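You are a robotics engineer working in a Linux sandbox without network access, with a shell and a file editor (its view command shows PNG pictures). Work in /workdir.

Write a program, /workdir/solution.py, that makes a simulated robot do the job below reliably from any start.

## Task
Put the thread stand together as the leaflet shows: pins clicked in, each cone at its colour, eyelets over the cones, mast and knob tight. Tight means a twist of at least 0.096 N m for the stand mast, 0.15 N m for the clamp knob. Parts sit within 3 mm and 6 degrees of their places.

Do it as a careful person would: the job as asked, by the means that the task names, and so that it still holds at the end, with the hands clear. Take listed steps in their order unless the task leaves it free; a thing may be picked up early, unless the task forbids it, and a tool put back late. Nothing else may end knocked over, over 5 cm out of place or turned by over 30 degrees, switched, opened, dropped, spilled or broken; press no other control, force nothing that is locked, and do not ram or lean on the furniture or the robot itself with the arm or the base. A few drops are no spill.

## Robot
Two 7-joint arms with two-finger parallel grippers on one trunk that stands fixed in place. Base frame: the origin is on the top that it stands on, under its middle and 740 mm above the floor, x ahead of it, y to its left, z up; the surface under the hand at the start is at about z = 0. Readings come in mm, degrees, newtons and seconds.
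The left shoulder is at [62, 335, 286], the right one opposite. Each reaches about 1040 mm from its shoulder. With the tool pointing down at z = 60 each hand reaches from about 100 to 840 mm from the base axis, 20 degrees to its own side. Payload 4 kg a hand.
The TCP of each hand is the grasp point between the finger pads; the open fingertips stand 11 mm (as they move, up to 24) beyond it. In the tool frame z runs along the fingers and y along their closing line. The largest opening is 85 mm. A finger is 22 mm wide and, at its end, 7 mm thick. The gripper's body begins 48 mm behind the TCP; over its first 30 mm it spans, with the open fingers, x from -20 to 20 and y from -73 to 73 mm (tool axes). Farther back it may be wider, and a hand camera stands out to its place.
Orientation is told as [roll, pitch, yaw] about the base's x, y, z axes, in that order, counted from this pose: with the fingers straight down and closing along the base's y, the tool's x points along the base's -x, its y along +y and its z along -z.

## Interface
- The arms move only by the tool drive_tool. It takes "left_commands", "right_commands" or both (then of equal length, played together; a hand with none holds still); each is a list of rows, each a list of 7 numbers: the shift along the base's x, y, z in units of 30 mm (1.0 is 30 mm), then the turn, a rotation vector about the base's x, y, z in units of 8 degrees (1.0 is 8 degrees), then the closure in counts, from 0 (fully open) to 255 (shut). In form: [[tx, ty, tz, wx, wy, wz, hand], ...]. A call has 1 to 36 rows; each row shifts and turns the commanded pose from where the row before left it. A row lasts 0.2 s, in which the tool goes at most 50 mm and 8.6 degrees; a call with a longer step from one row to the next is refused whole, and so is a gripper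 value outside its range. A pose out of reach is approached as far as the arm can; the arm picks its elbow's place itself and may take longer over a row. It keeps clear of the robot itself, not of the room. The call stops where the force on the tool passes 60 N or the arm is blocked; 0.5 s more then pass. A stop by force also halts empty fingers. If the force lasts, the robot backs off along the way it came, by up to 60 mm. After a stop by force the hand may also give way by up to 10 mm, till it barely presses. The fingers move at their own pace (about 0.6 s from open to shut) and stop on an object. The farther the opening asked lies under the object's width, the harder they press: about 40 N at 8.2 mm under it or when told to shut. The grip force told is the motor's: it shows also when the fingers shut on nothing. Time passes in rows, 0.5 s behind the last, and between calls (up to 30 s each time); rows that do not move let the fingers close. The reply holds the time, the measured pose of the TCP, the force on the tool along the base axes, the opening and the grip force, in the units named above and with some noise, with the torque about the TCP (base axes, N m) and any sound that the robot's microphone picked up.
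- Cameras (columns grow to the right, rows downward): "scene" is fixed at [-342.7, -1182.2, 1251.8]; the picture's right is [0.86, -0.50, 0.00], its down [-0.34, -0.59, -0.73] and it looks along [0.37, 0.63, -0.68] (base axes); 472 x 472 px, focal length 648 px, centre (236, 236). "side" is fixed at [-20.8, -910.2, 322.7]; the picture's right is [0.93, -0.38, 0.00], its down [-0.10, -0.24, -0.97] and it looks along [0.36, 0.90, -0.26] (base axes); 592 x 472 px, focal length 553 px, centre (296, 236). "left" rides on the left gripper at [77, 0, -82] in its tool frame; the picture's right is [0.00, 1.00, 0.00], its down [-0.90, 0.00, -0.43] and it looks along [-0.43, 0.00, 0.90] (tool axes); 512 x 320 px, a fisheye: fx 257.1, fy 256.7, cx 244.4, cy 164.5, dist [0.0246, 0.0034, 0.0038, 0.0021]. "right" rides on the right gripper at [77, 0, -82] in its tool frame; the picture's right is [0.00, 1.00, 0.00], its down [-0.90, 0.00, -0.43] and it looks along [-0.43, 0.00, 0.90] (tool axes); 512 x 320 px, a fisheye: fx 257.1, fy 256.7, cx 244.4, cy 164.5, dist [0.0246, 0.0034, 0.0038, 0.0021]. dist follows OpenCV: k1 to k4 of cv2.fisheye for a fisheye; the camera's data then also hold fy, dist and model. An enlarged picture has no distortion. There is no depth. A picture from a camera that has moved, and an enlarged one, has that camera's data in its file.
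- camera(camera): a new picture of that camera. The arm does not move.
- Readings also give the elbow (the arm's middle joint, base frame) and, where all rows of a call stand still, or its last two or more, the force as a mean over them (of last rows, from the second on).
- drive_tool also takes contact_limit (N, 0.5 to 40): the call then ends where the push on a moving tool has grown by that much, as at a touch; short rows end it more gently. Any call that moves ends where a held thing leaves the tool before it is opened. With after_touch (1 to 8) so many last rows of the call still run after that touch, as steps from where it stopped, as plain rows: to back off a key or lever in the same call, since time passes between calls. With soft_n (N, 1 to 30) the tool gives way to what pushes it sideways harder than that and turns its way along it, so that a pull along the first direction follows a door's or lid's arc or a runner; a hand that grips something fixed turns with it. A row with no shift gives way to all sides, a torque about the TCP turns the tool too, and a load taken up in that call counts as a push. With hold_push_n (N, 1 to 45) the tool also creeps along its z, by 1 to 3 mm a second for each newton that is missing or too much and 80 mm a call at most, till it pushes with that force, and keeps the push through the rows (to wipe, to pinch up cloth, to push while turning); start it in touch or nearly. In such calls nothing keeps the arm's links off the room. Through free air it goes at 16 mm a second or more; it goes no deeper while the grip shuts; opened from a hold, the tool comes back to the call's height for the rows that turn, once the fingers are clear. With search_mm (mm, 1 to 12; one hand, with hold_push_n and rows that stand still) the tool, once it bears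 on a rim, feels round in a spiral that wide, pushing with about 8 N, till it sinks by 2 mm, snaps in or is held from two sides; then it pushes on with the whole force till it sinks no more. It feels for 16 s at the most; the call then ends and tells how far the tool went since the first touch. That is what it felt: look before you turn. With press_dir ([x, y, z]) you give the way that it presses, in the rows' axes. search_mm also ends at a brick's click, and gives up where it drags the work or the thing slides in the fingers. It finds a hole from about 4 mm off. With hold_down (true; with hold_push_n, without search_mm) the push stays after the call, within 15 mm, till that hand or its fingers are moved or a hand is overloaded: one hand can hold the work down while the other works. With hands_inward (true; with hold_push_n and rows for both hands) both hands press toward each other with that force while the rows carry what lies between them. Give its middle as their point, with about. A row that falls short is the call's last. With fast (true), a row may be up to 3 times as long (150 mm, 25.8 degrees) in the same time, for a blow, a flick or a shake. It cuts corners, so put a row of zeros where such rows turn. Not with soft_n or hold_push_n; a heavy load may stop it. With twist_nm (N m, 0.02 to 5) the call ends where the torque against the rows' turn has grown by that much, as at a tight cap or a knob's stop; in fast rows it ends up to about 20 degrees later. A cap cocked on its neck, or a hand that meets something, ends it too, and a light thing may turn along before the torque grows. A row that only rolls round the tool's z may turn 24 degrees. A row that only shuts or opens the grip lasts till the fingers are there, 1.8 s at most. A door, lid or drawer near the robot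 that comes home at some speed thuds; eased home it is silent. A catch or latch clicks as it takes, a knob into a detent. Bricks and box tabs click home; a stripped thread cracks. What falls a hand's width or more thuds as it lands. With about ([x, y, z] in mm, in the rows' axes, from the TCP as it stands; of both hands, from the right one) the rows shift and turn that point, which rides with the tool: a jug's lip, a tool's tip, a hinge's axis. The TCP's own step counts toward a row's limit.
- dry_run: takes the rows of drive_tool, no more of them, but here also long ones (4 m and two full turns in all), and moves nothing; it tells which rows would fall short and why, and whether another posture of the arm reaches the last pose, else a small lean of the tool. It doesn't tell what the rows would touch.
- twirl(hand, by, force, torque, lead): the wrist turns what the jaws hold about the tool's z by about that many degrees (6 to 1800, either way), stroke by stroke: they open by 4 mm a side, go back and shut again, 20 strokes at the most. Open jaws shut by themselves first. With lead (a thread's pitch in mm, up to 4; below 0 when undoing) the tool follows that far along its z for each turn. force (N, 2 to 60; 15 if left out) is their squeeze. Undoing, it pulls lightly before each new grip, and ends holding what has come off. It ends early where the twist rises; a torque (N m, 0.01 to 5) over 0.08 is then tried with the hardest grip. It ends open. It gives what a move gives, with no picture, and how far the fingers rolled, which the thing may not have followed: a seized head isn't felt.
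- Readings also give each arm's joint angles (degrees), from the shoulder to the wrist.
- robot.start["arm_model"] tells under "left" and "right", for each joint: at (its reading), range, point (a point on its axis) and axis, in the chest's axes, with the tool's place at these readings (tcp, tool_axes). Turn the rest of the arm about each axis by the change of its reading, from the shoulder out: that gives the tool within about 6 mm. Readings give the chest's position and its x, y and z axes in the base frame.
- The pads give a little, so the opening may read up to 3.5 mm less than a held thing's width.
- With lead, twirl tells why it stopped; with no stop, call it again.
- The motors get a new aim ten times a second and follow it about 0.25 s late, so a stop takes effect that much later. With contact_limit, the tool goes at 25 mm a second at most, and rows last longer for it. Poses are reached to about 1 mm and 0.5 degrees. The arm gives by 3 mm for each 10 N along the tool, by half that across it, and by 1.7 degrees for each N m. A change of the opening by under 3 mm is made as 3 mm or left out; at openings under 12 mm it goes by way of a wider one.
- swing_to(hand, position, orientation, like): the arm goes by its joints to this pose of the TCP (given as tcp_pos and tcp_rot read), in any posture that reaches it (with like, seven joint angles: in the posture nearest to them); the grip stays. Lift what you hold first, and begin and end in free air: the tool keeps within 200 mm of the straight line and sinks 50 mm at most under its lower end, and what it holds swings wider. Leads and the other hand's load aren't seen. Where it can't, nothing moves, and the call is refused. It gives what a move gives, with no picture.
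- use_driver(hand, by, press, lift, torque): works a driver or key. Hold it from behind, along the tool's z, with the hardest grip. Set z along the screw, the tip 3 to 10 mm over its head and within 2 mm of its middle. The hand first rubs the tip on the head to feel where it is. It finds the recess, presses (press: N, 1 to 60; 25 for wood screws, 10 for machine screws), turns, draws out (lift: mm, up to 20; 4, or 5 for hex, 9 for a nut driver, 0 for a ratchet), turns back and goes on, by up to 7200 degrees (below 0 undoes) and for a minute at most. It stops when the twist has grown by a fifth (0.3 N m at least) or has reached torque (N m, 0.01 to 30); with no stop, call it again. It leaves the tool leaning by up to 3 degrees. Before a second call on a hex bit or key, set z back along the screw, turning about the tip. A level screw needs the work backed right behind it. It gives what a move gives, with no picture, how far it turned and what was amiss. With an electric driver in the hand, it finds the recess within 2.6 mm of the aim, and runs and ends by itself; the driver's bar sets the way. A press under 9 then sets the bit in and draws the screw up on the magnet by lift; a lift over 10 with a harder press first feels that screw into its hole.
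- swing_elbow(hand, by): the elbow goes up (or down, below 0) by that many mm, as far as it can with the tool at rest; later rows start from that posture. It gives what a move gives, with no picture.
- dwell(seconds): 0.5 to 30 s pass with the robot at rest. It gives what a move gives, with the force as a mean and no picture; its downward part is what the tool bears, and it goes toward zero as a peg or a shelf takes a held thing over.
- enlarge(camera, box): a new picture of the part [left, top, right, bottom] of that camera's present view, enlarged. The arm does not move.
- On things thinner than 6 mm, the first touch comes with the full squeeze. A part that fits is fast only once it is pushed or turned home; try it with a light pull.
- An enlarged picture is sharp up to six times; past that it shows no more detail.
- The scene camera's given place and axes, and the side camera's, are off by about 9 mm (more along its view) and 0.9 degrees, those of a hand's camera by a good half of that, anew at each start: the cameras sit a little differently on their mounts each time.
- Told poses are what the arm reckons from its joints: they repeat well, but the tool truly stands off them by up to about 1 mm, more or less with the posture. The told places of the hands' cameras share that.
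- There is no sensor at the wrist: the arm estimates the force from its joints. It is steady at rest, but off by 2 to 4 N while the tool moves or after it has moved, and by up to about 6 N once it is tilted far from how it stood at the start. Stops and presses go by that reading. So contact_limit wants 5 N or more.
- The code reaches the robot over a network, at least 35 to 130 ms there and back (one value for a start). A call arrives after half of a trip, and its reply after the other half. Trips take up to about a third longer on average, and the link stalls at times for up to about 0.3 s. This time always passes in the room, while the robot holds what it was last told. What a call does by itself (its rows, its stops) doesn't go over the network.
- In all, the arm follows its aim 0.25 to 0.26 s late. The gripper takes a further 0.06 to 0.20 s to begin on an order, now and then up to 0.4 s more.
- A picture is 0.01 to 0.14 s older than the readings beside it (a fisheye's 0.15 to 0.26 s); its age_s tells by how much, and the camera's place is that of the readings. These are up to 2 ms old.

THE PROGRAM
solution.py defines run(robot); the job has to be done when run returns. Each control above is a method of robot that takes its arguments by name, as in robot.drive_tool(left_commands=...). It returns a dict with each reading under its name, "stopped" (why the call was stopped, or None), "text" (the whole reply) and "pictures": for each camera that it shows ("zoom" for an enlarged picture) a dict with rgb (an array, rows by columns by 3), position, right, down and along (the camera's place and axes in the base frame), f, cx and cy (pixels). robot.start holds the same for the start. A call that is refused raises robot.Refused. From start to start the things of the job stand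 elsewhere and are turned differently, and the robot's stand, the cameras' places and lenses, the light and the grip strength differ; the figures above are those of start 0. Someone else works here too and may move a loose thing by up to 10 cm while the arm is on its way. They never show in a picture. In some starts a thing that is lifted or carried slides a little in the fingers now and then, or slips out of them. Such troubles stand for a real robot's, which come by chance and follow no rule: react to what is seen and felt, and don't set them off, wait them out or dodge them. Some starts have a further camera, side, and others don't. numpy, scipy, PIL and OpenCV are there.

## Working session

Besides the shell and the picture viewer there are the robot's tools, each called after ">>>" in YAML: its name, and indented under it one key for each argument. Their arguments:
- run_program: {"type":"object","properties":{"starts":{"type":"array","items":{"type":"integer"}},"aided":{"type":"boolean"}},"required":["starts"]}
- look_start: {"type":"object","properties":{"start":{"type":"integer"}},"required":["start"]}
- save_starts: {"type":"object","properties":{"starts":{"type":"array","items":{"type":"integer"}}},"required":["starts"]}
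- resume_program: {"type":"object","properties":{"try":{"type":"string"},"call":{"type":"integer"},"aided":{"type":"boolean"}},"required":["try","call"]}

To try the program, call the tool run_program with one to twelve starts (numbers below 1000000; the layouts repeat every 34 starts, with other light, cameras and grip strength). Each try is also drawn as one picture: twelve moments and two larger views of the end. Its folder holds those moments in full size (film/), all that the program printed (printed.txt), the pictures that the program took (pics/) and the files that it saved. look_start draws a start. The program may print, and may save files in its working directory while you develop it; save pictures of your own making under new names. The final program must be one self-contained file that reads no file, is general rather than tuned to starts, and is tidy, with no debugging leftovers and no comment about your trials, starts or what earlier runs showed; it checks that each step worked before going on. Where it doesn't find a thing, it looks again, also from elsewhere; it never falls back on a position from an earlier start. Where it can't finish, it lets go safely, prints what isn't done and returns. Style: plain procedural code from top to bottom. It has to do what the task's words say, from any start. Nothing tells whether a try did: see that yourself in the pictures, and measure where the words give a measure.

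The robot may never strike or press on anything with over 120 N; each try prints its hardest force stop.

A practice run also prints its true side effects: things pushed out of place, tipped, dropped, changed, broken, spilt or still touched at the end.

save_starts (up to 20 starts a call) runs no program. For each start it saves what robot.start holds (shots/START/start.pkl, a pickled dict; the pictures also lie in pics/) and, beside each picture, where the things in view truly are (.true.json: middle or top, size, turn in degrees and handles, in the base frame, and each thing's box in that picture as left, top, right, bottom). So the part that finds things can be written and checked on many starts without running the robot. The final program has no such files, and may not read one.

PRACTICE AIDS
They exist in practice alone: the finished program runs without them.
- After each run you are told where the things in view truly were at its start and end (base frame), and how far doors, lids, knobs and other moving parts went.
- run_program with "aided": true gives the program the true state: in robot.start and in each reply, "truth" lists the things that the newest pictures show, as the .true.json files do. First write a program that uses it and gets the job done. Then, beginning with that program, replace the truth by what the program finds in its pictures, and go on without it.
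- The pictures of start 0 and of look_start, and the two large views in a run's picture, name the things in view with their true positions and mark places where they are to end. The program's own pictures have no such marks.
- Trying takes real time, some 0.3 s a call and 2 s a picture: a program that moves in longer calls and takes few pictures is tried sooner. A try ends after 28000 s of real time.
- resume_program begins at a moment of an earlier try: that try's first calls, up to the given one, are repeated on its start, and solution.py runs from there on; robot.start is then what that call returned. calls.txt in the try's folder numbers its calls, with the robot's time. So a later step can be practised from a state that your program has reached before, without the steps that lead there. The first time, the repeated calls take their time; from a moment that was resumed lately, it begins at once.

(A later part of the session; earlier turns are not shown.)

>>> run_program:
  starts: [1,6,8,10,13,5,29,30,15,16]
  aided: true

```text
start 1: the program ran to its end; ended at 841 s after 389 calls; force stops 0; side effects: none; picture: runs/026_start1/film.png
truly, at the start (base frame, mm): stand base middle [288.0, 71.0, 17.0], turned -90.0 degrees; felt pad middle [74.0, -197.0, 5.0], turned 18.0 degrees; cone insert middle [305.0, 367.0, 22.0], turned -55.0 degrees; thread cone middle [469.0, 471.0, 54.0], turned -38.0 degrees; felt pad middle [180.0, -327.0, 5.0], turned -16.0 degrees; cone insert middle [150.0, 93.0, 22.0], turned -27.0 degrees; thread cone middle [266.0, 293.0, 54.0], turned 8.0 degrees; felt pad middle [218.0, -211.0, 5.0], turned 3.0 degrees; cone insert middle [150.0, 1.0, 22.0], turned -178.0 degrees; thread cone middle [168.0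, 283.0, 54.0], turned 26.0 degrees; felt pad middle [112.0, -79.0, 5.0], turned -171.0 degrees; cone insert middle [150.0, 374.0, 22.0], turned -102.0 degrees; thread cone middle [430.0, 311.0, 54.0], turned -108.0 degrees; guide bar middle [416.0, 30.0, 5.0], turned 84.0 degrees; spool pin middle [445.0, -160.0, 56.0], turned 0.0 degrees; spool pin middle [445.0, -205.0, 56.0], turned 0.0 degrees
truly, at the end (base frame, mm): stand base middle [288.0, 71.0, 17.0], turned -90.0 degrees; felt pad middle [581.0, 330.0, 5.0], turned -28.0 degrees; cone insert middle [305.0, 367.0, 22.0], turned -55.0 degrees; thread cone middle [469.0, 471.0, 54.0], turned -38.0 degrees; felt pad middle [181.0, -326.0, 5.0], turned -18.0 degrees; cone insert middle [150.0, 93.0, 22.0], turned -27.0 degrees; thread cone middle [266.0, 293.0, 54.0], turned 8.0 degrees; felt pad middle [225.0, 202.0, 21.0], turned 128.0 degrees; cone insert middle [150.0, 1.0, 22.0], turned -178.0 degrees; thread cone middle [168.0, 283.0, 54.0], turned 26.0 degrees; felt pad middle [112.0, -79.0, 5.0], turned -171.0 degrees; cone insert middle [150.0, 374.0, 22.0], turned -102.0 degrees; thread cone middle [430.0, 311.0, 54.0], turned -108.0 degrees; guide bar middle [416.0, 30.0, 5.0], turned 84.0 degrees; spool pin middle [275.0, 191.0, 55.0], turned -16.0 degrees; spool pin middle [274.0, 111.0, 55.0], turned -30.0 degrees
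the pad at the red mark: the pad slipped out of the left hand; the pad at the red mark: the pad slipped out of the left hand; the pad at the red mark: the pad slipped out of the left hand; the pad at the red mark: the fingers did not get round the pad; the pad at the red mark: the pad slipped out of the left hand; the pad at the red mark: the left hand did not get there: it fell short; not done: the pad at the red mark, the pad at the green mark, the pad at the yellow mark, the pad at the blue m real 777

start 6: the program ran to its end; ended at 1325 s after 614 calls; force stops 0; side effects: none; picture: runs/026_start6/film.png
truly, at the start (base frame, mm): stand base middle [285.0, 30.0, 17.0], turned -90.0 degrees; felt pad middle [353.0, -416.0, 5.0], turned -29.0 degrees; cone insert middle [202.0, 246.0, 22.0], turned -160.0 degrees; thread cone middle [449.0, 381.0, 54.0], turned 179.0 degrees; felt pad middle [282.0, -303.0, 5.0], turned 39.0 degrees; cone insert middle [315.0, 254.0, 22.0], turned 97.0 degrees; thread cone middle [396.0, 277.0, 54.0], turned -5.0 degrees; felt pad middle [76.0, -229.0, 5.0], turned -73.0 degrees; cone insert middle [138.0, 43.0, 22.0], turned 39.0 degrees; thread cone middle [207.0, 504.0, 54.0], turned -169.0 degrees; felt pad middle [231.0, -207.0, 5.0], turned -113.0 degrees; cone insert middle [489.0, 264.0, 22.0], turned -163.0 degrees; thread cone middle [272.0, 374.0, 54.0], turned 41.0 degrees; guide bar middle [430.0, 33.0, 5.0], turned -80.0 degrees; spool pin middle [445.0, -160.0, 56.0], turned 0.0 degrees; spool pin middle [445.0, -205.0, 56.0], turned 0.0 degrees
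truly, at the end (base frame, mm): stand base middle [285.0, 30.0, 17.0], turned -90.0 degrees; felt pad middle [271.0, 150.0, 25.0], turned 62.0 degrees; cone insert middle [202.0, 246.0, 22.0], turned -160.0 degrees; thread cone middle [449.0, 381.0, 54.0], turned 179.0 degrees; felt pad middle [271.0, -10.0, 25.0], turned 53.0 degrees; cone insert middle [315.0, 254.0, 22.0], turned 97.0 degrees; thread cone middle [396.0, 277.0, 54.0], turned -5.0 degrees; felt pad middle [278.0, -95.0, 48.0], turned -142.0 degrees; cone insert middle [138.0, 43.0, 22.0], turned 39.0 degrees; thread cone middle [207.0, 504.0, 54.0], turned -169.0 degrees; felt pad middle [271.0, 70.0, 25.0], turned -94.0 degrees; cone insert middle [489.0, 264.0, 22.0], turned -163.0 degrees; thread cone middle [272.0, 374.0, 54.0], turned 41.0 degrees; guide bar middle [430.0, 33.0, 5.0], turned -80.0 degrees; spool pin middle [271.0, 150.0, 55.0], turned -30.0 degrees; spool pin middle [271.0, 70.0, 55.0], turned -30.0 degrees
the pin at the blue mark: the pin slipped out of the right hand; the pad at the yellow mark: the pad is not where it was; the pad at the blue mark: the pad is not to be seen at its seat; the pad at the blue mark: the pad is not to be found; the pad at the blue mark: the left hand did not get there: it fell short; the pad at the blue mark: the left hand did not get there: it fell short; the pad at the blue mark: the left hand did not get there: it fell short; the pad at the blue mark: the left ha real 1229

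start 8: the program ran to its end; ended at 1671 s after 783 calls; force stops 0; side effects: none; picture: runs/026_start8/film.png
truly, at the start (base frame, mm): stand base middle [335.0, -20.0, 17.0], turned -90.0 degrees; felt pad middle [549.0, -305.0, 5.0], turned 81.0 degrees; cone insert middle [341.0, 472.0, 22.0], turned -48.0 degrees; thread cone middle [452.0, 392.0, 54.0], turned 85.0 degrees; felt pad middle [187.0, -46.0, 5.0], turned -68.0 degrees; cone insert middle [235.0, 379.0, 22.0], turned 176.0 degrees; thread cone middle [470.0, 212.0, 54.0], turned 50.0 degrees; felt pad middle [427.0, -355.0, 5.0], turned 138.0 degrees; cone insert middle [172.0, 292.0, 22.0], turned -95.0 degrees; thread cone middle [333.0, 357.0, 54.0], turned 10.0 degrees; felt pad middle [255.0, -246.0, 5.0], turned -129.0 degrees; cone insert middle [229.0, 208.0, 22.0], turned 134.0 degrees; thread cone middle [569.0, 279.0, 54.0], turned -34.0 degrees; guide bar middle [459.0, -1.0, 5.0], turned -88.0 degrees; spool pin middle [495.0, -210.0, 56.0], turned 0.0 degrees; spool pin middle [495.0, -255.0, 56.0], turned 0.0 degrees
truly, at the end (base frame, mm): stand base middle [335.0, -20.0, 17.0], turned -90.0 degrees; felt pad middle [321.0, -140.0, 25.0], turned 111.0 degrees; cone insert middle [321.0, 100.0, 51.0], turned -124.0 degrees; thread cone middle [320.0, 101.0, 83.0], turned 25.0 degrees; felt pad middle [321.0, 100.0, 25.0], turned -67.0 degrees; cone insert middle [320.0, -140.0, 51.0], turned 175.0 degrees; thread cone middle [321.0, 22.0, 83.0], turned 4.0 degrees; felt pad middle [321.0, -60.0, 25.0], turned -158.0 degrees; cone insert middle [320.0, -60.0, 51.0], turned -51.0 degrees; thread cone middle [320.0, -58.0, 83.0], turned -50.0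 degrees; felt pad middle [321.0, 20.0, 25.0], turned -116.0 degrees; cone insert middle [321.0, 20.0, 51.0], turned 120.0 degrees; thread cone middle [320.0, -138.0, 83.0], turned -94.0 degrees; guide bar middle [351.0, -21.0, 225.0], turned -89.0 degrees; spool pin middle [321.0, 100.0, 55.0], turned -30.0 degrees; spool pin middle [321.0, 20.0, 55.0], turned -30.0 degrees
the pad at the green mark: the pad slipped out of the left hand; the pad at the yellow mark: the pad slipped out of the right hand; the pad at the yellow mark: the pad slipped out of the right hand; the pad at the yellow mark: the pad is not where it was real 2950

start 10: the program ran to its end; ended at 1484 s after 661 calls; force stops 0; side effects: none; picture: runs/026_start10/film.png
truly, at the start (base frame, mm): stand base middle [331.0, -148.0, 17.0], turned -84.0 degrees; felt pad middle [149.0, -441.0, 5.0], turned -158.0 degrees; cone insert middle [169.0, 23.0, 22.0], turned -70.0 degrees; thread cone middle [553.0, 324.0, 54.0], turned 42.0 degrees; felt pad middle [183.0, -338.0, 5.0], turned -57.0 degrees; cone insert middle [279.0, 151.0, 22.0], turned 101.0 degrees; thread cone middle [468.0, 105.0, 54.0], turned 0.0 degrees; felt pad middle [602.0, -423.0, 5.0], turned 27.0 degrees; cone insert middle [171.0, -119.0, 22.0], turned -50.0 degrees; thread cone middle [326.0, 345.0, 54.0], turned 132.0 degrees; felt pad middle [304.0, -462.0, 5.0], turned -151.0 degrees; cone insert middle [250.0, 290.0, 22.0], turned -89.0 degrees; thread cone middle [432.0, 203.0, 54.0], turned -110.0 degrees; guide bar middle [467.0, -74.0, 5.0], turned -92.0 degrees; spool pin middle [495.0, -310.0, 56.0], turned 0.0 degrees; spool pin middle [495.0, -355.0, 56.0], turned 0.0 degrees
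truly, at the end (base frame, mm): stand base middle [331.0, -148.0, 17.0], turned -84.0 degrees; felt pad middle [305.0, -31.0, 90.0], turned -59.0 degrees; cone insert middle [169.0, 23.0, 22.0], turned -70.0 degrees; thread cone middle [553.0, 324.0, 54.0], turned 42.0 degrees; felt pad middle [298.0, -21.0, 49.0], turned -145.0 degrees; cone insert middle [279.0, 151.0, 22.0], turned 101.0 degrees; thread cone middle [468.0, 105.0, 54.0], turned 0.0 degrees; felt pad middle [305.0, -32.0, 99.0], turned 171.0 degrees; cone insert middle [171.0, -119.0, 22.0], turned -50.0 degrees; thread cone middle [326.0, 345.0, 54.0], turned 132.0 degrees; felt pad middle [305.0, -31.0, 81.0], turned -68.0 degrees; cone insert middle [250.0, 290.0, 22.0], turned -89.0 degrees; thread cone middle [432.0, 203.0, 54.0], turned -110.0 degrees; guide bar middle [467.0, -74.0, 5.0], turned -92.0 degrees; spool pin middle [313.0, -110.0, 55.0], turned 36.0 degrees; spool pin middle [304.0, -31.0, 56.0], turned 143.0 degrees
the pad at the red mark: the pad is not to be seen at its seat; the pad at the red mark: the pad is not to be seen at its seat; the pad at the red mark: the pad is not to be seen at its seat; the pad at the red mark: the pad is not to be seen at its seat; the pad at the red mark: the pad is not to be found; the pad at the red mark: the pad is not to be found; not done: the pad at the red mark, the pad at the green mark, the pad at the yellow mark, the pad at the blue mark, the insert at the red  real 1335

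start 13: the program ran to its end; ended at 1564 s after 772 calls; force stops 0; side effects: none; picture: runs/026_start13/film.png
truly, at the start (base frame, mm): stand base middle [335.0, 30.0, 17.0], turned -90.0 degrees; felt pad middle [125.0, -85.0, 5.0], turned -78.0 degrees; cone insert middle [504.0, 270.0, 22.0], turned -80.0 degrees; thread cone middle [326.0, 377.0, 54.0], turned 157.0 degrees; felt pad middle [160.0, 12.0, 5.0], turned -97.0 degrees; cone insert middle [115.0, 198.0, 22.0], turned -3.0 degrees; thread cone middle [425.0, 292.0, 54.0], turned 27.0 degrees; felt pad middle [416.0, -438.0, 5.0], turned 94.0 degrees; cone insert middle [319.0, 289.0, 22.0], turned 19.0 degrees; thread cone middle [298.0, 544.0, 54.0], turned -155.0 degrees; felt pad middle [652.0, -255.0, 5.0], turned -140.0 degrees; cone insert middle [538.0, 362.0, 22.0], turned 58.0 degrees; thread cone middle [431.0, 419.0, 54.0], turned 63.0 degrees; guide bar middle [476.0, 69.0, 5.0], turned -100.0 degrees; spool pin middle [495.0, -160.0, 56.0], turned 0.0 degrees; spool pin middle [495.0, -205.0, 56.0], turned 0.0 degrees
truly, at the end (base frame, mm): stand base middle [335.0, 30.0, 17.0], turned -90.0 degrees; felt pad middle [321.0, -89.0, 25.0], turned -109.0 degrees; cone insert middle [321.0, 70.0, 51.0], turned -156.0 degrees; thread cone middle [323.0, 149.0, 83.0], turned 112.0 degrees; felt pad middle [321.0, -10.0, 25.0], turned -104.0 degrees; cone insert middle [321.0, -90.0, 51.0], turned -3.0 degrees; thread cone middle [322.0, 69.0, 83.0], turned -33.0 degrees; felt pad middle [322.0, 150.0, 25.0], turned 169.0 degrees; cone insert middle [322.0, -10.0, 51.0], turned -87.0 degrees; thread cone middle [322.0, -11.0, 83.0], turned 100.0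 degrees; felt pad middle [321.0, 70.0, 25.0], turned -80.0 degrees; cone insert middle [322.0, 150.0, 51.0], turned -4.0 degrees; thread cone middle [321.0, -91.0, 83.0], turned -13.0 degrees; guide bar middle [352.0, 29.0, 225.0], turned -89.0 degrees; spool pin middle [321.0, 150.0, 55.0], turned -46.0 degrees; spool pin middle [321.0, 70.0, 55.0], turned -30.0 degrees
 real 2784

start 5: the program ran to its end; ended at 548 s after 311 calls; force stops 0; side effects: none; picture: runs/026_start5/film.png
truly, at the start (base frame, mm): stand base middle [383.0, 5.0, 17.0], turned -179.0 degrees; felt pad middle [-91.0, 32.0, 5.0], turned 95.0 degrees; cone insert middle [501.0, 120.0, 22.0], turned 148.0 degrees; thread cone middle [839.0, -94.0, 54.0], turned 162.0 degrees; felt pad middle [187.0, -336.0, 5.0], turned 149.0 degrees; cone insert middle [759.0, 14.0, 22.0], turned -119.0 degrees; thread cone middle [632.0, -133.0, 54.0], turned -170.0 degrees; felt pad middle [250.0, 149.0, 5.0], turned 118.0 degrees; cone insert middle [473.0, 185.0, 22.0], turned -3.0 degrees; thread cone middle [652.0, 15.0, 54.0], turned -66.0 degrees; felt pad middle [158.0, 247.0, 5.0], turned -150.0 degrees; cone insert middle [722.0, 222.0, 22.0], turned 127.0 degrees; thread cone middle [720.0, -96.0, 54.0], turned -69.0 degrees; guide bar middle [450.0, -114.0, 5.0], turned -180.0 degrees; spool pin middle [240.0, -145.0, 56.0], turned -90.0 degrees; spool pin middle [195.0, -145.0, 56.0], turned -90.0 degrees
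truly, at the end (base frame, mm): stand base middle [383.0, 5.0, 17.0], turned -179.0 degrees; felt pad middle [-91.0, 32.0, 5.0], turned 95.0 degrees; cone insert middle [501.0, 120.0, 22.0], turned 148.0 degrees; thread cone middle [839.0, -94.0, 54.0], turned 162.0 degrees; felt pad middle [187.0, -336.0, 5.0], turned 149.0 degrees; cone insert middle [759.0, 14.0, 22.0], turned -119.0 degrees; thread cone middle [632.0, -133.0, 54.0], turned -170.0 degrees; felt pad middle [503.0, 23.0, 25.0], turned 75.0 degrees; cone insert middle [473.0, 185.0, 22.0], turned -3.0 degrees; thread cone middle [652.0, 15.0, 54.0], turned -66.0 degrees; felt pad middle [423.0, 21.0, 25.0], turned -116.0 degrees; cone insert middle [722.0, 222.0, 22.0], turned 127.0 degrees; thread cone middle [720.0, -96.0, 54.0], turned -69.0 degrees; guide bar middle [450.0, -114.0, 5.0], turned -180.0 degrees; spool pin middle [503.0, 23.0, 55.0], turned -59.0 degrees; spool pin middle [423.0, 21.0, 55.0], turned -43.0 degrees
the pad at the red mark: the pad is not where it was; the pad at the yellow mark: the left hand has no clear way; the pad at the yellow mark: the left hand has no clear way; the pad at the yellow mark: the left hand has no clear way; the pad at the yellow mark: the left hand has no clear way; the pad at the yellow mark: the left hand has no clear way; the pad at the yellow mark: the left hand has no clear way; not done: the pad at the yellow mark, the pad at the blue mark, the insert at the red  real 560

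start 29: the program ran to its end; ended at 1995 s after 1041 calls; force stops 0; side effects: none; picture: runs/026_start29/film.png
truly, at the start (base frame, mm): stand base middle [233.0, 38.0, 17.0], turned -97.0 degrees; felt pad middle [410.0, -132.0, 5.0], turned 74.0 degrees; cone insert middle [504.0, 352.0, 22.0], turned 38.0 degrees; thread cone middle [390.0, 561.0, 54.0], turned 58.0 degrees; felt pad middle [90.0, -182.0, 5.0], turned -30.0 degrees; cone insert middle [291.0, 295.0, 22.0], turned -69.0 degrees; thread cone middle [500.0, 277.0, 54.0], turned 82.0 degrees; felt pad middle [371.0, -357.0, 5.0], turned -23.0 degrees; cone insert middle [599.0, 483.0, 22.0], turned -49.0 degrees; thread cone middle [169.0, 471.0, 54.0], turned -32.0 degrees; felt pad middle [256.0, -283.0, 5.0], turned -2.0 degrees; cone insert middle [470.0, 585.0, 22.0], turned -88.0 degrees; thread cone middle [305.0, 385.0, 54.0], turned 56.0 degrees; guide bar middle [428.0, 66.0, 5.0], turned 58.0 degrees; spool pin middle [495.0, -110.0, 56.0], turned 0.0 degrees; spool pin middle [495.0, -155.0, 56.0], turned 0.0 degrees
truly, at the end (base frame, mm): stand base middle [233.0, 38.0, 17.0], turned -97.0 degrees; felt pad middle [225.0, 79.0, 25.0], turned 23.0 degrees; cone insert middle [206.0, -79.0, 51.0], turned 33.0 degrees; thread cone middle [236.0, 160.0, 83.0], turned -9.0 degrees; felt pad middle [205.0, -80.0, 25.0], turned -56.0 degrees; cone insert middle [215.0, 0.0, 51.0], turned -48.0 degrees; thread cone middle [226.0, 80.0, 83.0], turned 15.0 degrees; felt pad middle [233.0, 159.0, 25.0], turned 45.0 degrees; cone insert middle [234.0, 159.0, 51.0], turned -132.0 degrees; thread cone middle [216.0, 1.0, 83.0], turned -129.0 degrees;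 felt pad middle [215.0, 0.0, 25.0], turned -57.0 degrees; cone insert middle [225.0, 79.0, 51.0], turned -143.0 degrees; thread cone middle [207.0, -79.0, 83.0], turned -26.0 degrees; guide bar middle [250.0, 36.0, 225.0], turned -96.0 degrees; spool pin middle [234.0, 159.0, 55.0], turned 38.0 degrees; spool pin middle [224.0, 80.0, 55.0], turned -22.0 degrees
the pad at the red mark: the left hand did not get there: it fell short; the pad at the yellow mark: the pad is not where it was; the knob: no hand gets to its place at the stand real 3065

start 30: the program ran to its end; ended at 1365 s after 737 calls; force stops 0; side effects: none; picture: runs/026_start30/film.png
truly, at the start (base frame, mm): stand base middle [347.0, -127.0, 17.0], turned -91.0 degrees; felt pad middle [220.0, -240.0, 5.0], turned -124.0 degrees; cone insert middle [532.0, 122.0, 22.0], turned 65.0 degrees; thread cone middle [346.0, 351.0, 54.0], turned -70.0 degrees; felt pad middle [323.0, -464.0, 5.0], turned -17.0 degrees; cone insert middle [142.0, 233.0, 22.0], turned 160.0 degrees; thread cone middle [416.0, 110.0, 54.0], turned -79.0 degrees; felt pad middle [373.0, -374.0, 5.0], turned -81.0 degrees; cone insert middle [438.0, 322.0, 22.0], turned -88.0 degrees; thread cone middle [241.0, 180.0, 54.0], turned 28.0 degrees; felt pad middle [300.0, -621.0, 5.0], turned -109.0 degrees; cone insert middle [243.0, -13.0, 22.0], turned 4.0 degrees; thread cone middle [380.0, 192.0, 54.0], turned -104.0 degrees; guide bar middle [464.0, -100.0, 5.0], turned -90.0 degrees; spool pin middle [495.0, -310.0, 56.0], turned 0.0 degrees; spool pin middle [495.0, -355.0, 56.0], turned 0.0 degrees
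truly, at the end (base frame, mm): stand base middle [347.0, -128.0, 17.0], turned -91.0 degrees; felt pad middle [323.0, -233.0, 49.0], turned -151.0 degrees; cone insert middle [335.0, -7.0, 51.0], turned 32.0 degrees; thread cone middle [346.0, 351.0, 54.0], turned -70.0 degrees; felt pad middle [333.0, -168.0, 25.0], turned 55.0 degrees; cone insert middle [332.0, -248.0, 98.0], turned -155.0 degrees; thread cone middle [416.0, 110.0, 54.0], turned -79.0 degrees; felt pad middle [334.0, -88.0, 25.0], turned -35.0 degrees; cone insert middle [334.0, -87.0, 51.0], turned -148.0 degrees; thread cone middle [241.0, 180.0, 54.0], turned 28.0 degrees; felt pad middle [335.0, -7.0, 25.0], turned -35.0 degrees; cone insert middle [333.0, -168.0, 51.0], turned -118.0 degrees; thread cone middle [380.0, 192.0, 54.0], turned -104.0 degrees; guide bar middle [464.0, -100.0, 5.0], turned -90.0 degrees; spool pin middle [334.0, -87.0, 55.0], turned 44.0 degrees; spool pin middle [335.0, -7.0, 55.0], turned 135.0 degrees
the pad at the blue mark: the left hand did not get there: it fell short; the insert at the green mark: the insert is not where it was; the insert at the blue mark: the insert is not to be seen at its seat; the insert at the blue mark: the insert is not to be found; the insert at the blue mark: the right hand did not get there: it fell short; the insert at the blue mark: the right hand did not get there: it fell short; the insert at the blue mark: the right hand did not get there: it fell short; real 1458

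start 15: the program ran to its end; ended at 1709 s after 792 calls; force stops 0; side effects: none; picture: runs/026_start15/film.png
truly, at the start (base frame, mm): stand base middle [289.0, 131.0, 17.0], turned -89.0 degrees; felt pad middle [170.0, -259.0, 5.0], turned 153.0 degrees; cone insert middle [169.0, 49.0, 22.0], turned 84.0 degrees; thread cone middle [356.0, 557.0, 54.0], turned 86.0 degrees; felt pad middle [161.0, -88.0, 5.0], turned 47.0 degrees; cone insert middle [160.0, 241.0, 22.0], turned 108.0 degrees; thread cone middle [305.0, 376.0, 54.0], turned 21.0 degrees; felt pad middle [310.0, -267.0, 5.0], turned 135.0 degrees; cone insert middle [181.0, 343.0, 22.0], turned 179.0 degrees; thread cone middle [235.0, 558.0, 54.0], turned 84.0 degrees; felt pad middle [353.0, -166.0, 5.0], turned 19.0 degrees; cone insert middle [499.0, 493.0, 22.0], turned 11.0 degrees; thread cone middle [467.0, 415.0, 54.0], turned -11.0 degrees; guide bar middle [409.0, 155.0, 5.0], turned -88.0 degrees; spool pin middle [445.0, -60.0, 56.0], turned 0.0 degrees; spool pin middle [445.0, -105.0, 56.0], turned 0.0 degrees
truly, at the end (base frame, mm): stand base middle [289.0, 131.0, 17.0], turned -89.0 degrees; felt pad middle [275.0, 90.0, 25.0], turned 110.0 degrees; cone insert middle [275.0, 171.0, 51.0], turned 23.0 degrees; thread cone middle [274.0, 249.0, 83.0], turned 27.0 degrees; felt pad middle [276.0, 11.0, 25.0], turned 21.0 degrees; cone insert middle [275.0, 90.0, 51.0], turned -176.0 degrees; thread cone middle [275.0, 170.0, 83.0], turned -52.0 degrees; felt pad middle [274.0, 171.0, 25.0], turned -177.0 degrees; cone insert middle [276.0, 11.0, 51.0], turned -165.0 degrees; thread cone middle [275.0, 89.0, 83.0], turned -36.0 degrees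; felt pad middle [274.0, 250.0, 25.0], turned 64.0 degrees; cone insert middle [274.0, 250.0, 51.0], turned -63.0 degrees; thread cone middle [275.0, 11.0, 83.0], turned -85.0 degrees; guide bar middle [306.0, 130.0, 225.0], turned -88.0 degrees; spool pin middle [274.0, 251.0, 55.0], turned 76.0 degrees; spool pin middle [275.0, 171.0, 55.0], turned 45.0 degrees
the pad at the yellow mark: the pad is not where it was real 2610

start 16: the program ran to its end; ended at 1541 s after 740 calls; force stops 0; side effects: none; picture: runs/026_start16/film.png
truly, at the start (base frame, mm): stand base middle [328.0, 81.0, 17.0], turned -86.0 degrees; felt pad middle [187.0, -26.0, 5.0], turned -5.0 degrees; cone insert middle [480.0, 587.0, 22.0], turned 159.0 degrees; thread cone middle [289.0, 574.0, 54.0], turned -72.0 degrees; felt pad middle [400.0, -313.0, 5.0], turned -92.0 degrees; cone insert middle [184.0, 281.0, 22.0], turned 5.0 degrees; thread cone middle [469.0, 353.0, 54.0], turned 28.0 degrees; felt pad middle [573.0, -193.0, 5.0], turned 59.0 degrees; cone insert middle [160.0, 73.0, 22.0], turned -68.0 degrees; thread cone middle [221.0, 364.0, 54.0], turned -117.0 degrees; felt pad middle [285.0, -302.0, 5.0], turned -168.0 degrees; cone insert middle [638.0, 391.0, 22.0], turned 100.0 degrees; thread cone middle [420.0, 453.0, 54.0], turned 4.0 degrees; guide bar middle [469.0, 163.0, 5.0], turned -96.0 degrees; spool pin middle [495.0, -110.0, 56.0], turned 0.0 degrees; spool pin middle [495.0, -155.0, 56.0], turned 0.0 degrees
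truly, at the end (base frame, mm): stand base middle [328.0, 81.0, 17.0], turned -86.0 degrees; felt pad middle [307.0, 200.0, 25.0], turned -1.0 degrees; cone insert middle [306.0, 200.0, 51.0], turned 86.0 degrees; thread cone middle [305.0, 200.0, 83.0], turned -144.0 degrees; felt pad middle [312.0, 121.0, 25.0], turned 16.0 degrees; cone insert middle [322.0, -39.0, 51.0], turned 36.0 degrees; thread cone middle [310.0, 121.0, 83.0], turned -28.0 degrees; felt pad middle [323.0, -39.0, 25.0], turned 93.0 degrees; cone insert middle [316.0, 41.0, 51.0], turned -20.0 degrees; thread cone middle [315.0, 42.0, 83.0], turned 172.0 degrees; felt pad middle [317.0, 41.0, 25.0], turned -150.0 degrees; cone insert middle [311.0, 121.0, 51.0], turned 45.0 degrees; thread cone middle [321.0, -38.0, 83.0], turned -68.0 degrees; guide bar middle [345.0, 83.0, 225.0], turned -87.0 degrees; spool pin middle [307.0, 200.0, 55.0], turned -26.0 degrees; spool pin middle [312.0, 120.0, 55.0], turned -26.0 degrees
the guide bar: the fingers did not get round the bar real 2771
```

```bash
cd /workdir; W=170 dev/L 026_start1 | awk '/===== the pad at the red/{f=1} f' | head -70
```

```text
[184 342] ===== the pad at the red mark
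[184 342] plan pad seat 19.5 left cpu 0
[184 342] plan pad seat 44.5 left cpu 1
[184 342] plan pad seat 58.9 left cpu 1
[184 342] plan pad seat 54.4 left cpu 1
[187 354] swing l [379.2 446.1 430.8] [-0.2 -0.2 -160.1] F[-1.1 0.2 -1.8] op 85.2/0.0 q[-19, 3, 1, 79, 0, 96, 0] []
[188 357] PICK pad left [217.3 -210.3 0. ] yaw,pitch [105. -0.]
[190 364] fit pad [218.8 -211. 0. ] 0.0 d [1.5 -0.7 0. ] share 0.97
[191 370] drive l [218.6 -209.9 33.3] [0.3 0.1 105.1] F[-0.7 1.1 -0.1] op 74.4/0.0 q[60, 53, -24, 79, 25, 51, -16] []
[196 375] fit pad [219.2 -210.8 0. ] 0.0 d [0.4 0.2 0. ] share 0.99
[197 377] drive l [219.4 -211.8 21.8] [0.3 0.1 105.1] F[-0.3 0.4 0.2] op 74.4/0.0 q[60, 55, -24, 79, 25, 50, -16] []
[199 380] drive l [218.8 -210.6 21.9] [0.3 0.3 105.1] F[-0.2 -0.2 0.3] op 54.0/1.6 q[60, 54, -24, 80, 25, 50, -16] ['stopped in row 4 (left hand): the held thing left the
[200 382] drive l [218.4 -210.4 45.4] [0.3 0.3 105.1] F[-0.9 1. -0.6] op 52.4/0.2 q[60, 52, -24, 79, 24, 52, -16] ['stopped in row 5 (left hand): the held thing left the 
[201 383] PRINT the pad at the red mark: the pad slipped out of the left hand
[201 383] FIND AGAIN pad
[208 403] free pad [270.1 186.2 20.2] -90.5 tilt 0.0 d [-4. -4. 0.] share 0.00
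[208 403] SPOTF pad (array([217.2, -210.1, 0. ]), 0, 0) 0.97 cpu 1
[208 403] found table [217.2 -210.1 0. ] 0
[208 403] plan pad seat 19.5 left cpu 0
[208 403] plan pad seat 44.5 left cpu 0
[208 403] plan pad seat 58.9 left cpu 1
[208 403] plan pad seat 54.4 left cpu 1
[209 412] PICK pad left [217.2 -210.1 0. ] yaw,pitch [105. -0.]
[211 420] fit pad [219.8 -210.2 0. ] 0.0 d [2.6 -0.2 0. ] share 0.93
[212 425] drive l [219.5 -210.3 33.3] [0. 0.2 105.1] F[-1. 0.2 0.1] op 74.4/0.0 q[60, 53, -24, 79, 25, 51, -16] []
[216 429] fit pad [220.1 -210.3 0. ] 0.0 d [0.3 -0.1 0. ] share 0.99
[217 431] drive l [219.9 -210.4 21.6] [0. 0.2 105.1] F[0. 0.2 1. ] op 74.4/0.1 q[60, 54, -23, 80, 25, 50, -17] []
[218 434] drive l [219.9 -209.9 22.9] [-0.1 -0.1 105.2] F[-0.8 -0.4 1.6] op 47.6/11.2 q[60, 54, -24, 79, 25, 50, -17] ['stopped in row 4 (left hand): the held thing left 
[219 436] PRINT the pad at the red mark: the pad slipped out of the left hand
[219 436] FIND AGAIN pad
[226 457] swing r [379.2 -213.5 430.3] [0.1 -0.1 -159.9] F[-0.6 -1.3 0.3] op 85.2/0.2 q[17, 3, -2, 79, 0, 96, 0] []
[228 461] free pad [270.1 186.2 20.2] -90.5 tilt 0.0 d [-4. -4. 0.] share 0.00
[228 461] SPOTF pad (array([218.8, -210.7, 0. ]), 0, 0) 0.97 cpu 1
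[228 461] found table [218.8 -210.7 0. ] 0
[228 461] plan pad seat 19.3 left cpu 0
[228 461] plan pad seat 44.5 left cpu 1
[228 461] plan pad seat 58.9 left cpu 1
[228 461] plan pad seat 54.4 left cpu 1
[229 470] PICK pad left [218.8 -210.7 0. ] yaw,pitch [105. -0.]
[231 478] fit pad [221.3 -210.7 0. ] 0.0 d [2.5 -0.1 0. ] share 0.94
[232 483] drive l [221.4 -210.7 34.8] [0. -0.1 105. ] F[-1.2 1. -0.2] op 74.4/0.0 q[60, 54, -24, 79, 25, 52, -16] []
[237 488] fit pad [221.4 -210.4 0. ] 0.0 d [0.1 0.3 0. ] share 0.96
[238 490] drive l [221.2 -210.3 22.4] [0. -0.1 105. ] F[-1.4 0.2 -0.5] op 74.4/0.0 q[60, 55, -24, 79, 25, 50, -16] []
[243 497] drive l [220.8 -210.7 21.9] [0. -0.4 105. ] F[-0.6 -0.1 -0.1] op 53.2/1.9 q[60, 55, -24, 79, 25, 51, -16] ['stopped in row 4 (left hand): the held thing left th
[246 501] held pad [0.5 0.1 20.5] d [1.1 0.1 -1.4] tilt 1.0 share 0.86 true off [-1.2 1.7 1. ] tilt 0
[246 501] picked l [222.2 -210.7 117.1] [0. 0.1 105.1] F[-1.2 0.3 0.4] op 53.2/1.6 q[59, 47, -26, 75, 22, 61, -13]
[247 508] PRINT the pad at the red mark: the pad slipped out of the left hand
[247 508] FIND AGAIN pad
[253 521] free pad [277.5 190.1 10.7] -90.5 tilt 6.9 d [3.4 -0.1 -9.5] share 0.21
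[253 521] SPOTF pad (array([229.5, 203. , 17.3]), -169, 37) 0.63 cpu 1
[259 538] SPOTF pad (array([229.6, 202.6, 17.2]), 160, 37) 0.43 cpu 1
[280 576] SPOTF pad (array([228.6, 204.1, 12.6]), 1, 26) 0.41 cpu 6
[283 593] swing l [379.1 446. 430.6] [-0.1 -0.2 -159.9] F[-0.6 1. -0.1] op 85.2/0.1 q[-17, 3, 3, 80, 0, 96, 0] []
[289 608] SPOTF pad (array([229.5, 202.9, 17.4]), 166, 37) 0.61 cpu 1
[295 624] SPOTF pad (array([229.5, 202.6, 17.3]), 164, 37) 0.53 cpu 1
[295 624] found table [229.5 202.6 17.3] 37
[295 624] plan pad seat inf None cpu 0
[295 624] plan pad seat 53.7 left cpu 1
[295 624] plan pad seat 68.1 left cpu 1
[295 624] plan pad seat 69.9 right cpu 1
[295 624] PICK pad left [179.6 -326.1 0. ] yaw,pitch [150. -0.]
[297 635] fit pad [180.9 -327. 0. ] 0.0 d [1.3 -0.9 0. ] share 0.94
[298 640] drive l [180.7 -328.3 34.8] [0.1 -0.1 149.8] F[-1.1 -0.6 0.1] op 74.4/0.1 q[75, 65, -11, 48, 11, 67, -54] []
[303 646] fit pad [180.3 -326.6 0. ] 0.0 d [-0.6 0.4 0. ] share 0.87
[304 648] drive l [179.7 -327.3 21.9] [0.1 -0.1 149.8] F[-0.8 0.4 0.4] op 74.4/0.1 q[75, 65, -11, 49, 11, 65, -54] []
[309 655] drive l [180. -326.6 22.2] [0.2 0. 149.8] F[-0.4 0.5 1. ] op 52.0/0.1 q[75, 65, -11, 49, 11, 65, -54] ['stopped in row 4 (left hand): the held thing left the to
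[311 658] PRINT the pad at the red mark: the fingers did not get round the pad
[311 658] FIND AGAIN pad
[319 682] free pad [270.1 186.2 20.2] -90.5 tilt 0.0 d [-4. -4. 0.] share 0.00
[319 682] SPOTF pad (array([179. , -325.8, 0. ]), 0, 0) 1.00 cpu 1
```

```bash
cd /workdir && sed -n '195,203p;214,221p;236,249p' runs/026_start1/calls.txt | cut -c1-330; grep -n -E "^\[(199|200|218|243|247|309) " runs/026_start1/log.txt | cut -c100-330; for s in 1 6 8 10 13 5 29 30 15 16; do echo $s $(grep -c "held thing left" runs/026_start$s/log.txt) $(grep "picked" runs/026_start$s/log.txt | grep -E "op 5[0-9]" | sed -E 's/.*op ([0-9.]+\/[0-9.]+).*/\1/' | tr '\n' ' '); done
```

```text
195 374.9 s drive_tool
196 375.0 s enlarge
197 377.3 s drive_tool
198 378.5 s drive_tool
199 380.5 s drive_tool
200 381.8 s drive_tool
201 383.2 s drive_tool
202 390.5 s drive_tool
203 394.2 s drive_tool
214 427.4 s drive_tool
215 428.7 s drive_tool
216 428.8 s enlarge
217 431.1 s drive_tool
218 433.6 s drive_tool
219 435.9 s drive_tool
220 443.2 s drive_tool
221 446.8 s drive_tool
236 487.8 s drive_tool
237 487.9 s enlarge
238 490.2 s drive_tool
239 491.5 s drive_tool
240 492.7 s drive_tool
241 494.1 s drive_tool
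242 495.4 s drive_tool
243 497.2 s drive_tool
244 499.1 s drive_tool
245 500.9 s drive_tool
246 501.0 s enlarge
247 508.4 s drive_tool
248 512.1 s drive_tool
249 512.2 s enlarge
[60, 54, -24, 80, 25, 50, -16] ['stopped in row 4 (left hand): the held thing left the tool; the commanded pose is now the measu']
[60, 52, -24, 79, 24, 52, -16] ['stopped in row 5 (left hand): the held thing left the tool; the commanded pose is now the measu']
q[60, 54, -24, 79, 25, 50, -17] ['stopped in row 4 (left hand): the held thing left the tool; the commanded pose is now the measu']
[60, 55, -24, 79, 25, 51, -16] ['stopped in row 4 (left hand): the held thing left the tool; the commanded pose is now the measu']


[75, 65, -11, 49, 11, 65, -54] ['stopped in row 4 (left hand): the held thing left the tool; the commanded pose is now the measu']
1 6 53.2/1.6 52.8/2.7
6 1 53.2/1.8 53.2/2.2 53.2/2.3 53.2/2.4
8 7 52.8/3.0 52.8/2.1 52.8/2.2 51.6/4.3
10 0 53.2/2.0 53.2/2.7 53.6/1.7 53.6/2.3
13 1 53.1/2.8 52.8/3.2 53.1/3.2 52.5/3.1
5 0 53.3/2.9 53.3/2.0
29 2 52.8/3.5 52.4/4.2 52.8/3.6 53.2/3.1 52.8/3.3
30 0 52.4/2.3 52.8/1.6 51.6/2.8 52.0/2.1
15 2 52.8/2.6 52.8/3.1 52.5/2.3 52.8/2.1
16 0 53.6/3.7 53.6/3.4 53.6/3.5 53.6/3.0
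```

```bash
cd /workdir && grep -n "pad" src_ctx4/70_handle.py src_ctx4/68* src_ctx4/6*.py 2>/dev/null | head -20; grep -n -A14 "^def pick" src_ctx4/70_handle.py;  for s in 1 3 4 6 7 8 10 11 12 13; do echo $s $(grep -c "held thing left" runs/024_start$s/log.txt) $(grep "picked" runs/024_start$s/log.txt | grep -E "op 5[0-9]" | sed -E 's/.*op ([0-9.]+\/[0-9.]+).*/\1/' | tr '\n' ' '); done
```

```text
src_ctx4/70_handle.py:144:    "pad": (1.5, 6.5, 0.0, 53.5, 74.0, 52.2, 40, PIN_TOP, 3.0),
src_ctx4/65_grip.py:7:    squash = tool[1] @ np.diag([1.0, min(1.0, picture["opening"] / 57.5) if kind == "pad" else 1.0, 1.0]) @ tool[1].T
src_ctx4/65_grip.py:9:    across, aside, down = np.pad([tool[1][:, 0], tool[1][:, 1], -UP], [(0, 0), (0, 3)])
16:def pick_options(thing, pitch):
17-    """Ways to take a thing: for each the tool's pose in the grip, just above it and drawn back."""
18-    pose = thing["pose"]
19-    yaws = np.arange(0.0, 360.0, 15.0) if "round" in SHAPES[thing["kind"]] else heading(pose[1][:, 1]) + np.array([0.0, 180.0])
20-    grasps = [grasp_pose(thing, pose, yaw, pitch) for yaw in yaws]
21-    return [[grasp, shifted(grasp, 32.0 * UP), shifted(grasp, 32.0 * UP - 35.0 * grasp[1][:, 2]),
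22-             shifted(grasp, 32.0 * UP - 70.0 * grasp[1][:, 2])] for grasp in grasps]
23-
24-
25-def holding_pose(target, grip):
26-    """The tool's pose that brings a thing, held at the grip's pose in the tool's frame, to the target."""
27-    axes = target[1] @ grip[1].T
28-    return target[0] - axes @ grip[0], axes
29-
30-
--
69:def pick(job, hand, thing, poses):
70-    """Take a thing and lift it clear."""
71-    grip, was = grip_of(thing), thing["pose"]
72-    yaw, pitch, _ = tool_angles(poses[0][1])
73-    job["closure"][hand] = closure_for(grip["open"])
74-    travel(job, hand, poses[-1])
75-    for width, rises in ((4.0 if thing["on"] == "rack" else 9.0, (32.0, 0.0)), (2.5, (0.0,))):
76-        look_at(job, hand, thing, width, 0.45)
77-        turned = 0.0 if "round" in SHAPES[thing["kind"]] else heading((was[1].T @ thing["pose"][1])[:, 0])
78-        grasp = grasp_pose(thing, thing["pose"], yaw + turned, pitch)
79-        if lead(job, hand, [shifted(grasp, rise * UP) for rise in rises], step=5.0, still=1, contact_limit=8.0):
80-            lead(job, hand, poses[1:])
81-            thing["on"] = None
82-            raise Mishap(f"the fingers met something on their way to the {thing['kind']}")
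83-    settle(job, hand, grasp)
1 4 53.2/1.9 52.8/2.5
3 0 52.9/2.9 52.4/3.7 52.4/3.5 53.2/3.1
4 0 53.0/2.4 53.0/3.2 53.0/3.0 53.0/2.4
6 2 52.8/1.8 53.2/1.8 53.2/2.4 53.2/2.4
7 0 53.2/1.9 52.4/2.6 52.8/2.8 50.4/5.1
8 2 52.8/2.3 51.1/4.1 52.4/2.0 52.4/2.3
10 0 53.2/2.4
11 2 52.8/2.1 52.8/2.3 53.6/1.9 53.3/2.7
12 0 53.2/2.4 52.8/3.1 53.2/2.3 52.8/2.1
13 2 53.1/2.8 52.8/3.3 52.8/2.9 52.8/3.0 52.5/2.9
```

```bash
cd /workdir && for r in 024_start1 024_start6 024_start8 024_start11 024_start13 026_start6 026_start8 026_start13 026_start29 026_start15; do echo $r; grep -h "held thing left" runs/$r/log.txt | sed -E 's/ +/ /g; s/q\[[^]]*\]//; s/\(left hand\)|\(right hand\)//; s/; the commanded.*//' | cut -c1-170; done; sed -n 84,100p src_ctx4/70_handle.py
```

```text
024_start1
[203 320] drive l [ 218.4 -210.8 22. ] [ 0. 0.5 105.1] F[-0.5 0.7 0.6] op 54.0/2.4  ['stopped in row 4 : the held thing left the tool
[204 321] drive l [ 218.6 -211. 44.2] [ 0. 0. 105.1] F[-0.1 0.1 -1. ] op 52.0/0.1  ['stopped in row 5 : the held thing left the tool
[311 476] drive l [ 180.7 -326.5 22.2] [ 0.2 0. 150.2] F[-0.6 1.7 0.2] op 53.6/2.1  ['stopped in row 4 : the held thing left the tool
[312 477] drive l [ 180.9 -327.2 48.1] [ 0.3 0. 150.2] F[-0.6 0.9 0. ] op 52.8/0.2  ['stopped in row 5 : the held thing left the tool
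024_start6
[307 457] drive l [ 78.2 -227. 23.1] [ 0.1 -10.2 -135.2] F[ 0.2 -2.7 0.7] op 53.5/3.5  ['stopped in row 4 : the held thing left the tool
[518 762] drive l [524.4 252.5 234.1] [ 0. -0.2 164.5] F[-0.2 -0.4 1.9] op 0.0/14.4  ['heard: thud', 'stopped in row 6 : the held thing left the tool
024_start8
[201 295] drive l [187.3 -43.8 21.9] [ 0. 0.1 105.1] F[-2.1 -0.7 1.2] op 52.8/3.0  ['stopped in row 4 : the held thing left the tool
[289 420] drive r [ 548.6 -303.7 22.3] [ -0.1 -0.1 -179.7] F[-1.3 -0.6 1. ] op 52.8/3.2  ['stopped in row 4 : the held thing left the tool
024_start11
[272 406] drive r [256.7 85.7 60.1] [ 0.1 0.2 -114.2] F[ 0.8 -0.9 2.2] op 52.8/2.0  ['stopped in row 1 : the held thing left the tool
[302 449] drive r [309. 151.1 59.2] [ 0.1 -10.1 -114.1] F[ 1. -1.3 1.1] op 52.5/1.5  ['stopped in row 1 : the held thing left the tool
024_start13
[233 343] drive r [ 602. -153.3 228.7] [ 0.3 -0.2 -167.4] F[ 1.3 -0.3 1.2] op 51.6/0.0  ['heard: thud', 'stopped in row 7 : the held thing left the tool
[254 384] drive l [126.4 -83.9 52.1] [ 0. 0.1 90. ] F[ 0.7 -1.1 -2.2] op 51.9/0.0  ['stopped in row 6 : the held thing left the tool
026_start6
[181 322] drive r [270.5 -89.4 227.8] [ 0. -0.1 -135.2] F[0.3 0.3 2.3] op 0.0/26.2  ['heard: thud', 'stopped in row 11 : the held thing left the tool
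026_start8
[239 417] drive l [ 254.6 -243.8 21.3] [ 0.1 0. 104.9] F[-1.7 -1.2 -0.2] op 54.0/5.7  ['stopped in row 4 : the held thing left the tool
[240 418] drive l [ 254.4 -243.7 42.6] [ 0.1 0.2 104.9] F[-2.5 0. -1.3] op 52.0/0.0  ['stopped in row 5 : the held thing left the tool
[309 542] drive r [ 427.4 -354.6 21.4] [ 0.1 0.2 -165. ] F[ 0.1 -0.3 0.6] op 53.6/2.9  ['stopped in row 4 : the held thing left the tool
[310 543] drive r [ 427.5 -354.9 44.1] [ 0.1 0.2 -165. ] F[ 0.3 -1.5 0. ] op 52.8/0.1  ['stopped in row 5 : the held thing left the tool
[329 582] drive r [ 426.8 -354.6 22. ] [ 0.1 0.1 -164.9] F[-1.9 -0.9 1.2] op 52.8/10.4  ['stopped in row 4 : the held thing left the tool
[330 584] drive r [ 427.1 -354.3 37.5] [ 0.1 0.1 -164.9] F[-1.5 0.7 -0.4] op 51.6/0.1  ['stopped in row 4 : the held thing left the tool
[361 654] drive r [ 365. -294. 22.1] [ 0. -0.1 179.8] F[ 0. -1.2 2.4] op 52.8/2.8  ['stopped in row 4 : the held thing left the tool
026_start13
[318 523] drive l [322.7 -9.8 123.4] [ 0.9 0.6 134.9] F[ 1.5 0.6 -1.3] op 53.1/3.0  ['stopped in row 10 : the held thing left the tool
026_start29
[425 662] drive l [421.1 332.6 22.3] [ 0. 0.1 -179.7] F[-0.5 2.4 2. ] op 53.2/4.0  ['stopped in row 4 : the held thing left the tool
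[483 771] drive l [ 177. -255.7 21.4] [ 0. 0.1 165.1] F[-2.6 0.8 2.2] op 53.2/3.7  ['stopped in row 4 : the held thing left the tool
026_start15
[285 498] drive r [ 309.1 -267.8 21.6] [ 0.1 0.2 -165.3] F[ 1.3 1.9 -0.4] op 52.8/3.1  ['stopped in row 4 : the held thing left the tool
[371 667] drive l [109.4 -35.1 24.1] [ -0.1 -29.8 150. ] F[-0.3 -0.4 -0.6] op 53.1/3.3  ['stopped in row 4 : the held thing left the tool
    place, axes = relative(tool_pose(job, hand), thing["pose"])
    reply = set_opening(job, hand, grip["shut"])
    if abs(reply[hand + "_opening"] - grip["width"]) > 3.5 or reply[hand + "_gripper_force"] < 0.7:
        set_opening(job, hand, grip["open"])
        lead(job, hand, poses[1:])
        thing["on"] = None
        raise Mishap(f"the fingers did not close on the {thing['kind']}")
    thing.update(on=hand, pose=(place * [1, 0, 1], axes))
    lead(job, hand, [shifted(grasp, 32.0 * UP)], step=6.0)
    lead(job, hand, [shifted(poses[-1], grasp[0] - poses[0][0])], step=20.0)


def bring_over(job, hand, thing, seat):
    """Carry the held thing to its seat and measure that. Gives the tool's poses just above the entry and for letting go."""
    grip, shape = grip_of(thing), SHAPES[thing["kind"]]
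    poses, _ = plan_place(job, hand, thing, thing["pose"], seat)
    if poses is None:
```

```bash
cd /workdir && ls runs/026_start1/ | grep -E "^o(19|20|21|24|30|31)" | tr '\n' ' '; cat dev/m.py; ls runs/026_start1/pics | head -5; ls runs/026_start1/film | head
```

```text
o190_pad.jpg o196_pad.jpg o208_free.jpg o208_spot.jpg o211_pad.jpg o216_pad.jpg o246_held.jpg o303_pad.jpg o319_free.jpg o319_spot.jpg import sys,cv2,numpy as np,glob
fs=[f for a in sys.argv[3:] for f in sorted(glob.glob(a))]; cols=int(sys.argv[1]); S=int(sys.argv[2]); ims=[]
for f in fs:
    im=cv2.imread(f); k=S/max(im.shape[:2]); im=cv2.resize(im,None,fx=k,fy=k,interpolation=cv2.INTER_AREA); c=np.zeros((S,S,3),np.uint8); c[:im.shape[0],:im.shape[1]]=im[:S,:S]
    cv2.putText(c,f.split('start')[-1][:22],(3,12),0,0.42,(0,255,255)); ims.append(c)
ims+=[ims[0]*0]*(-len(ims)%cols); cv2.imwrite('/workdir/tmp/m.png',np.vstack([np.hstack(ims[k:k+cols]) for k in range(0,len(ims),cols)]))
000_left.json
000_left.png
000_right.json
000_right.png
000_scene.json
00_0s.png
01_27s.png
02_74s.png
03_100s.png
04_148s.png
05_207s.png
06_263s.png
07_370s.png
08_461s.png
09_573s.png
```

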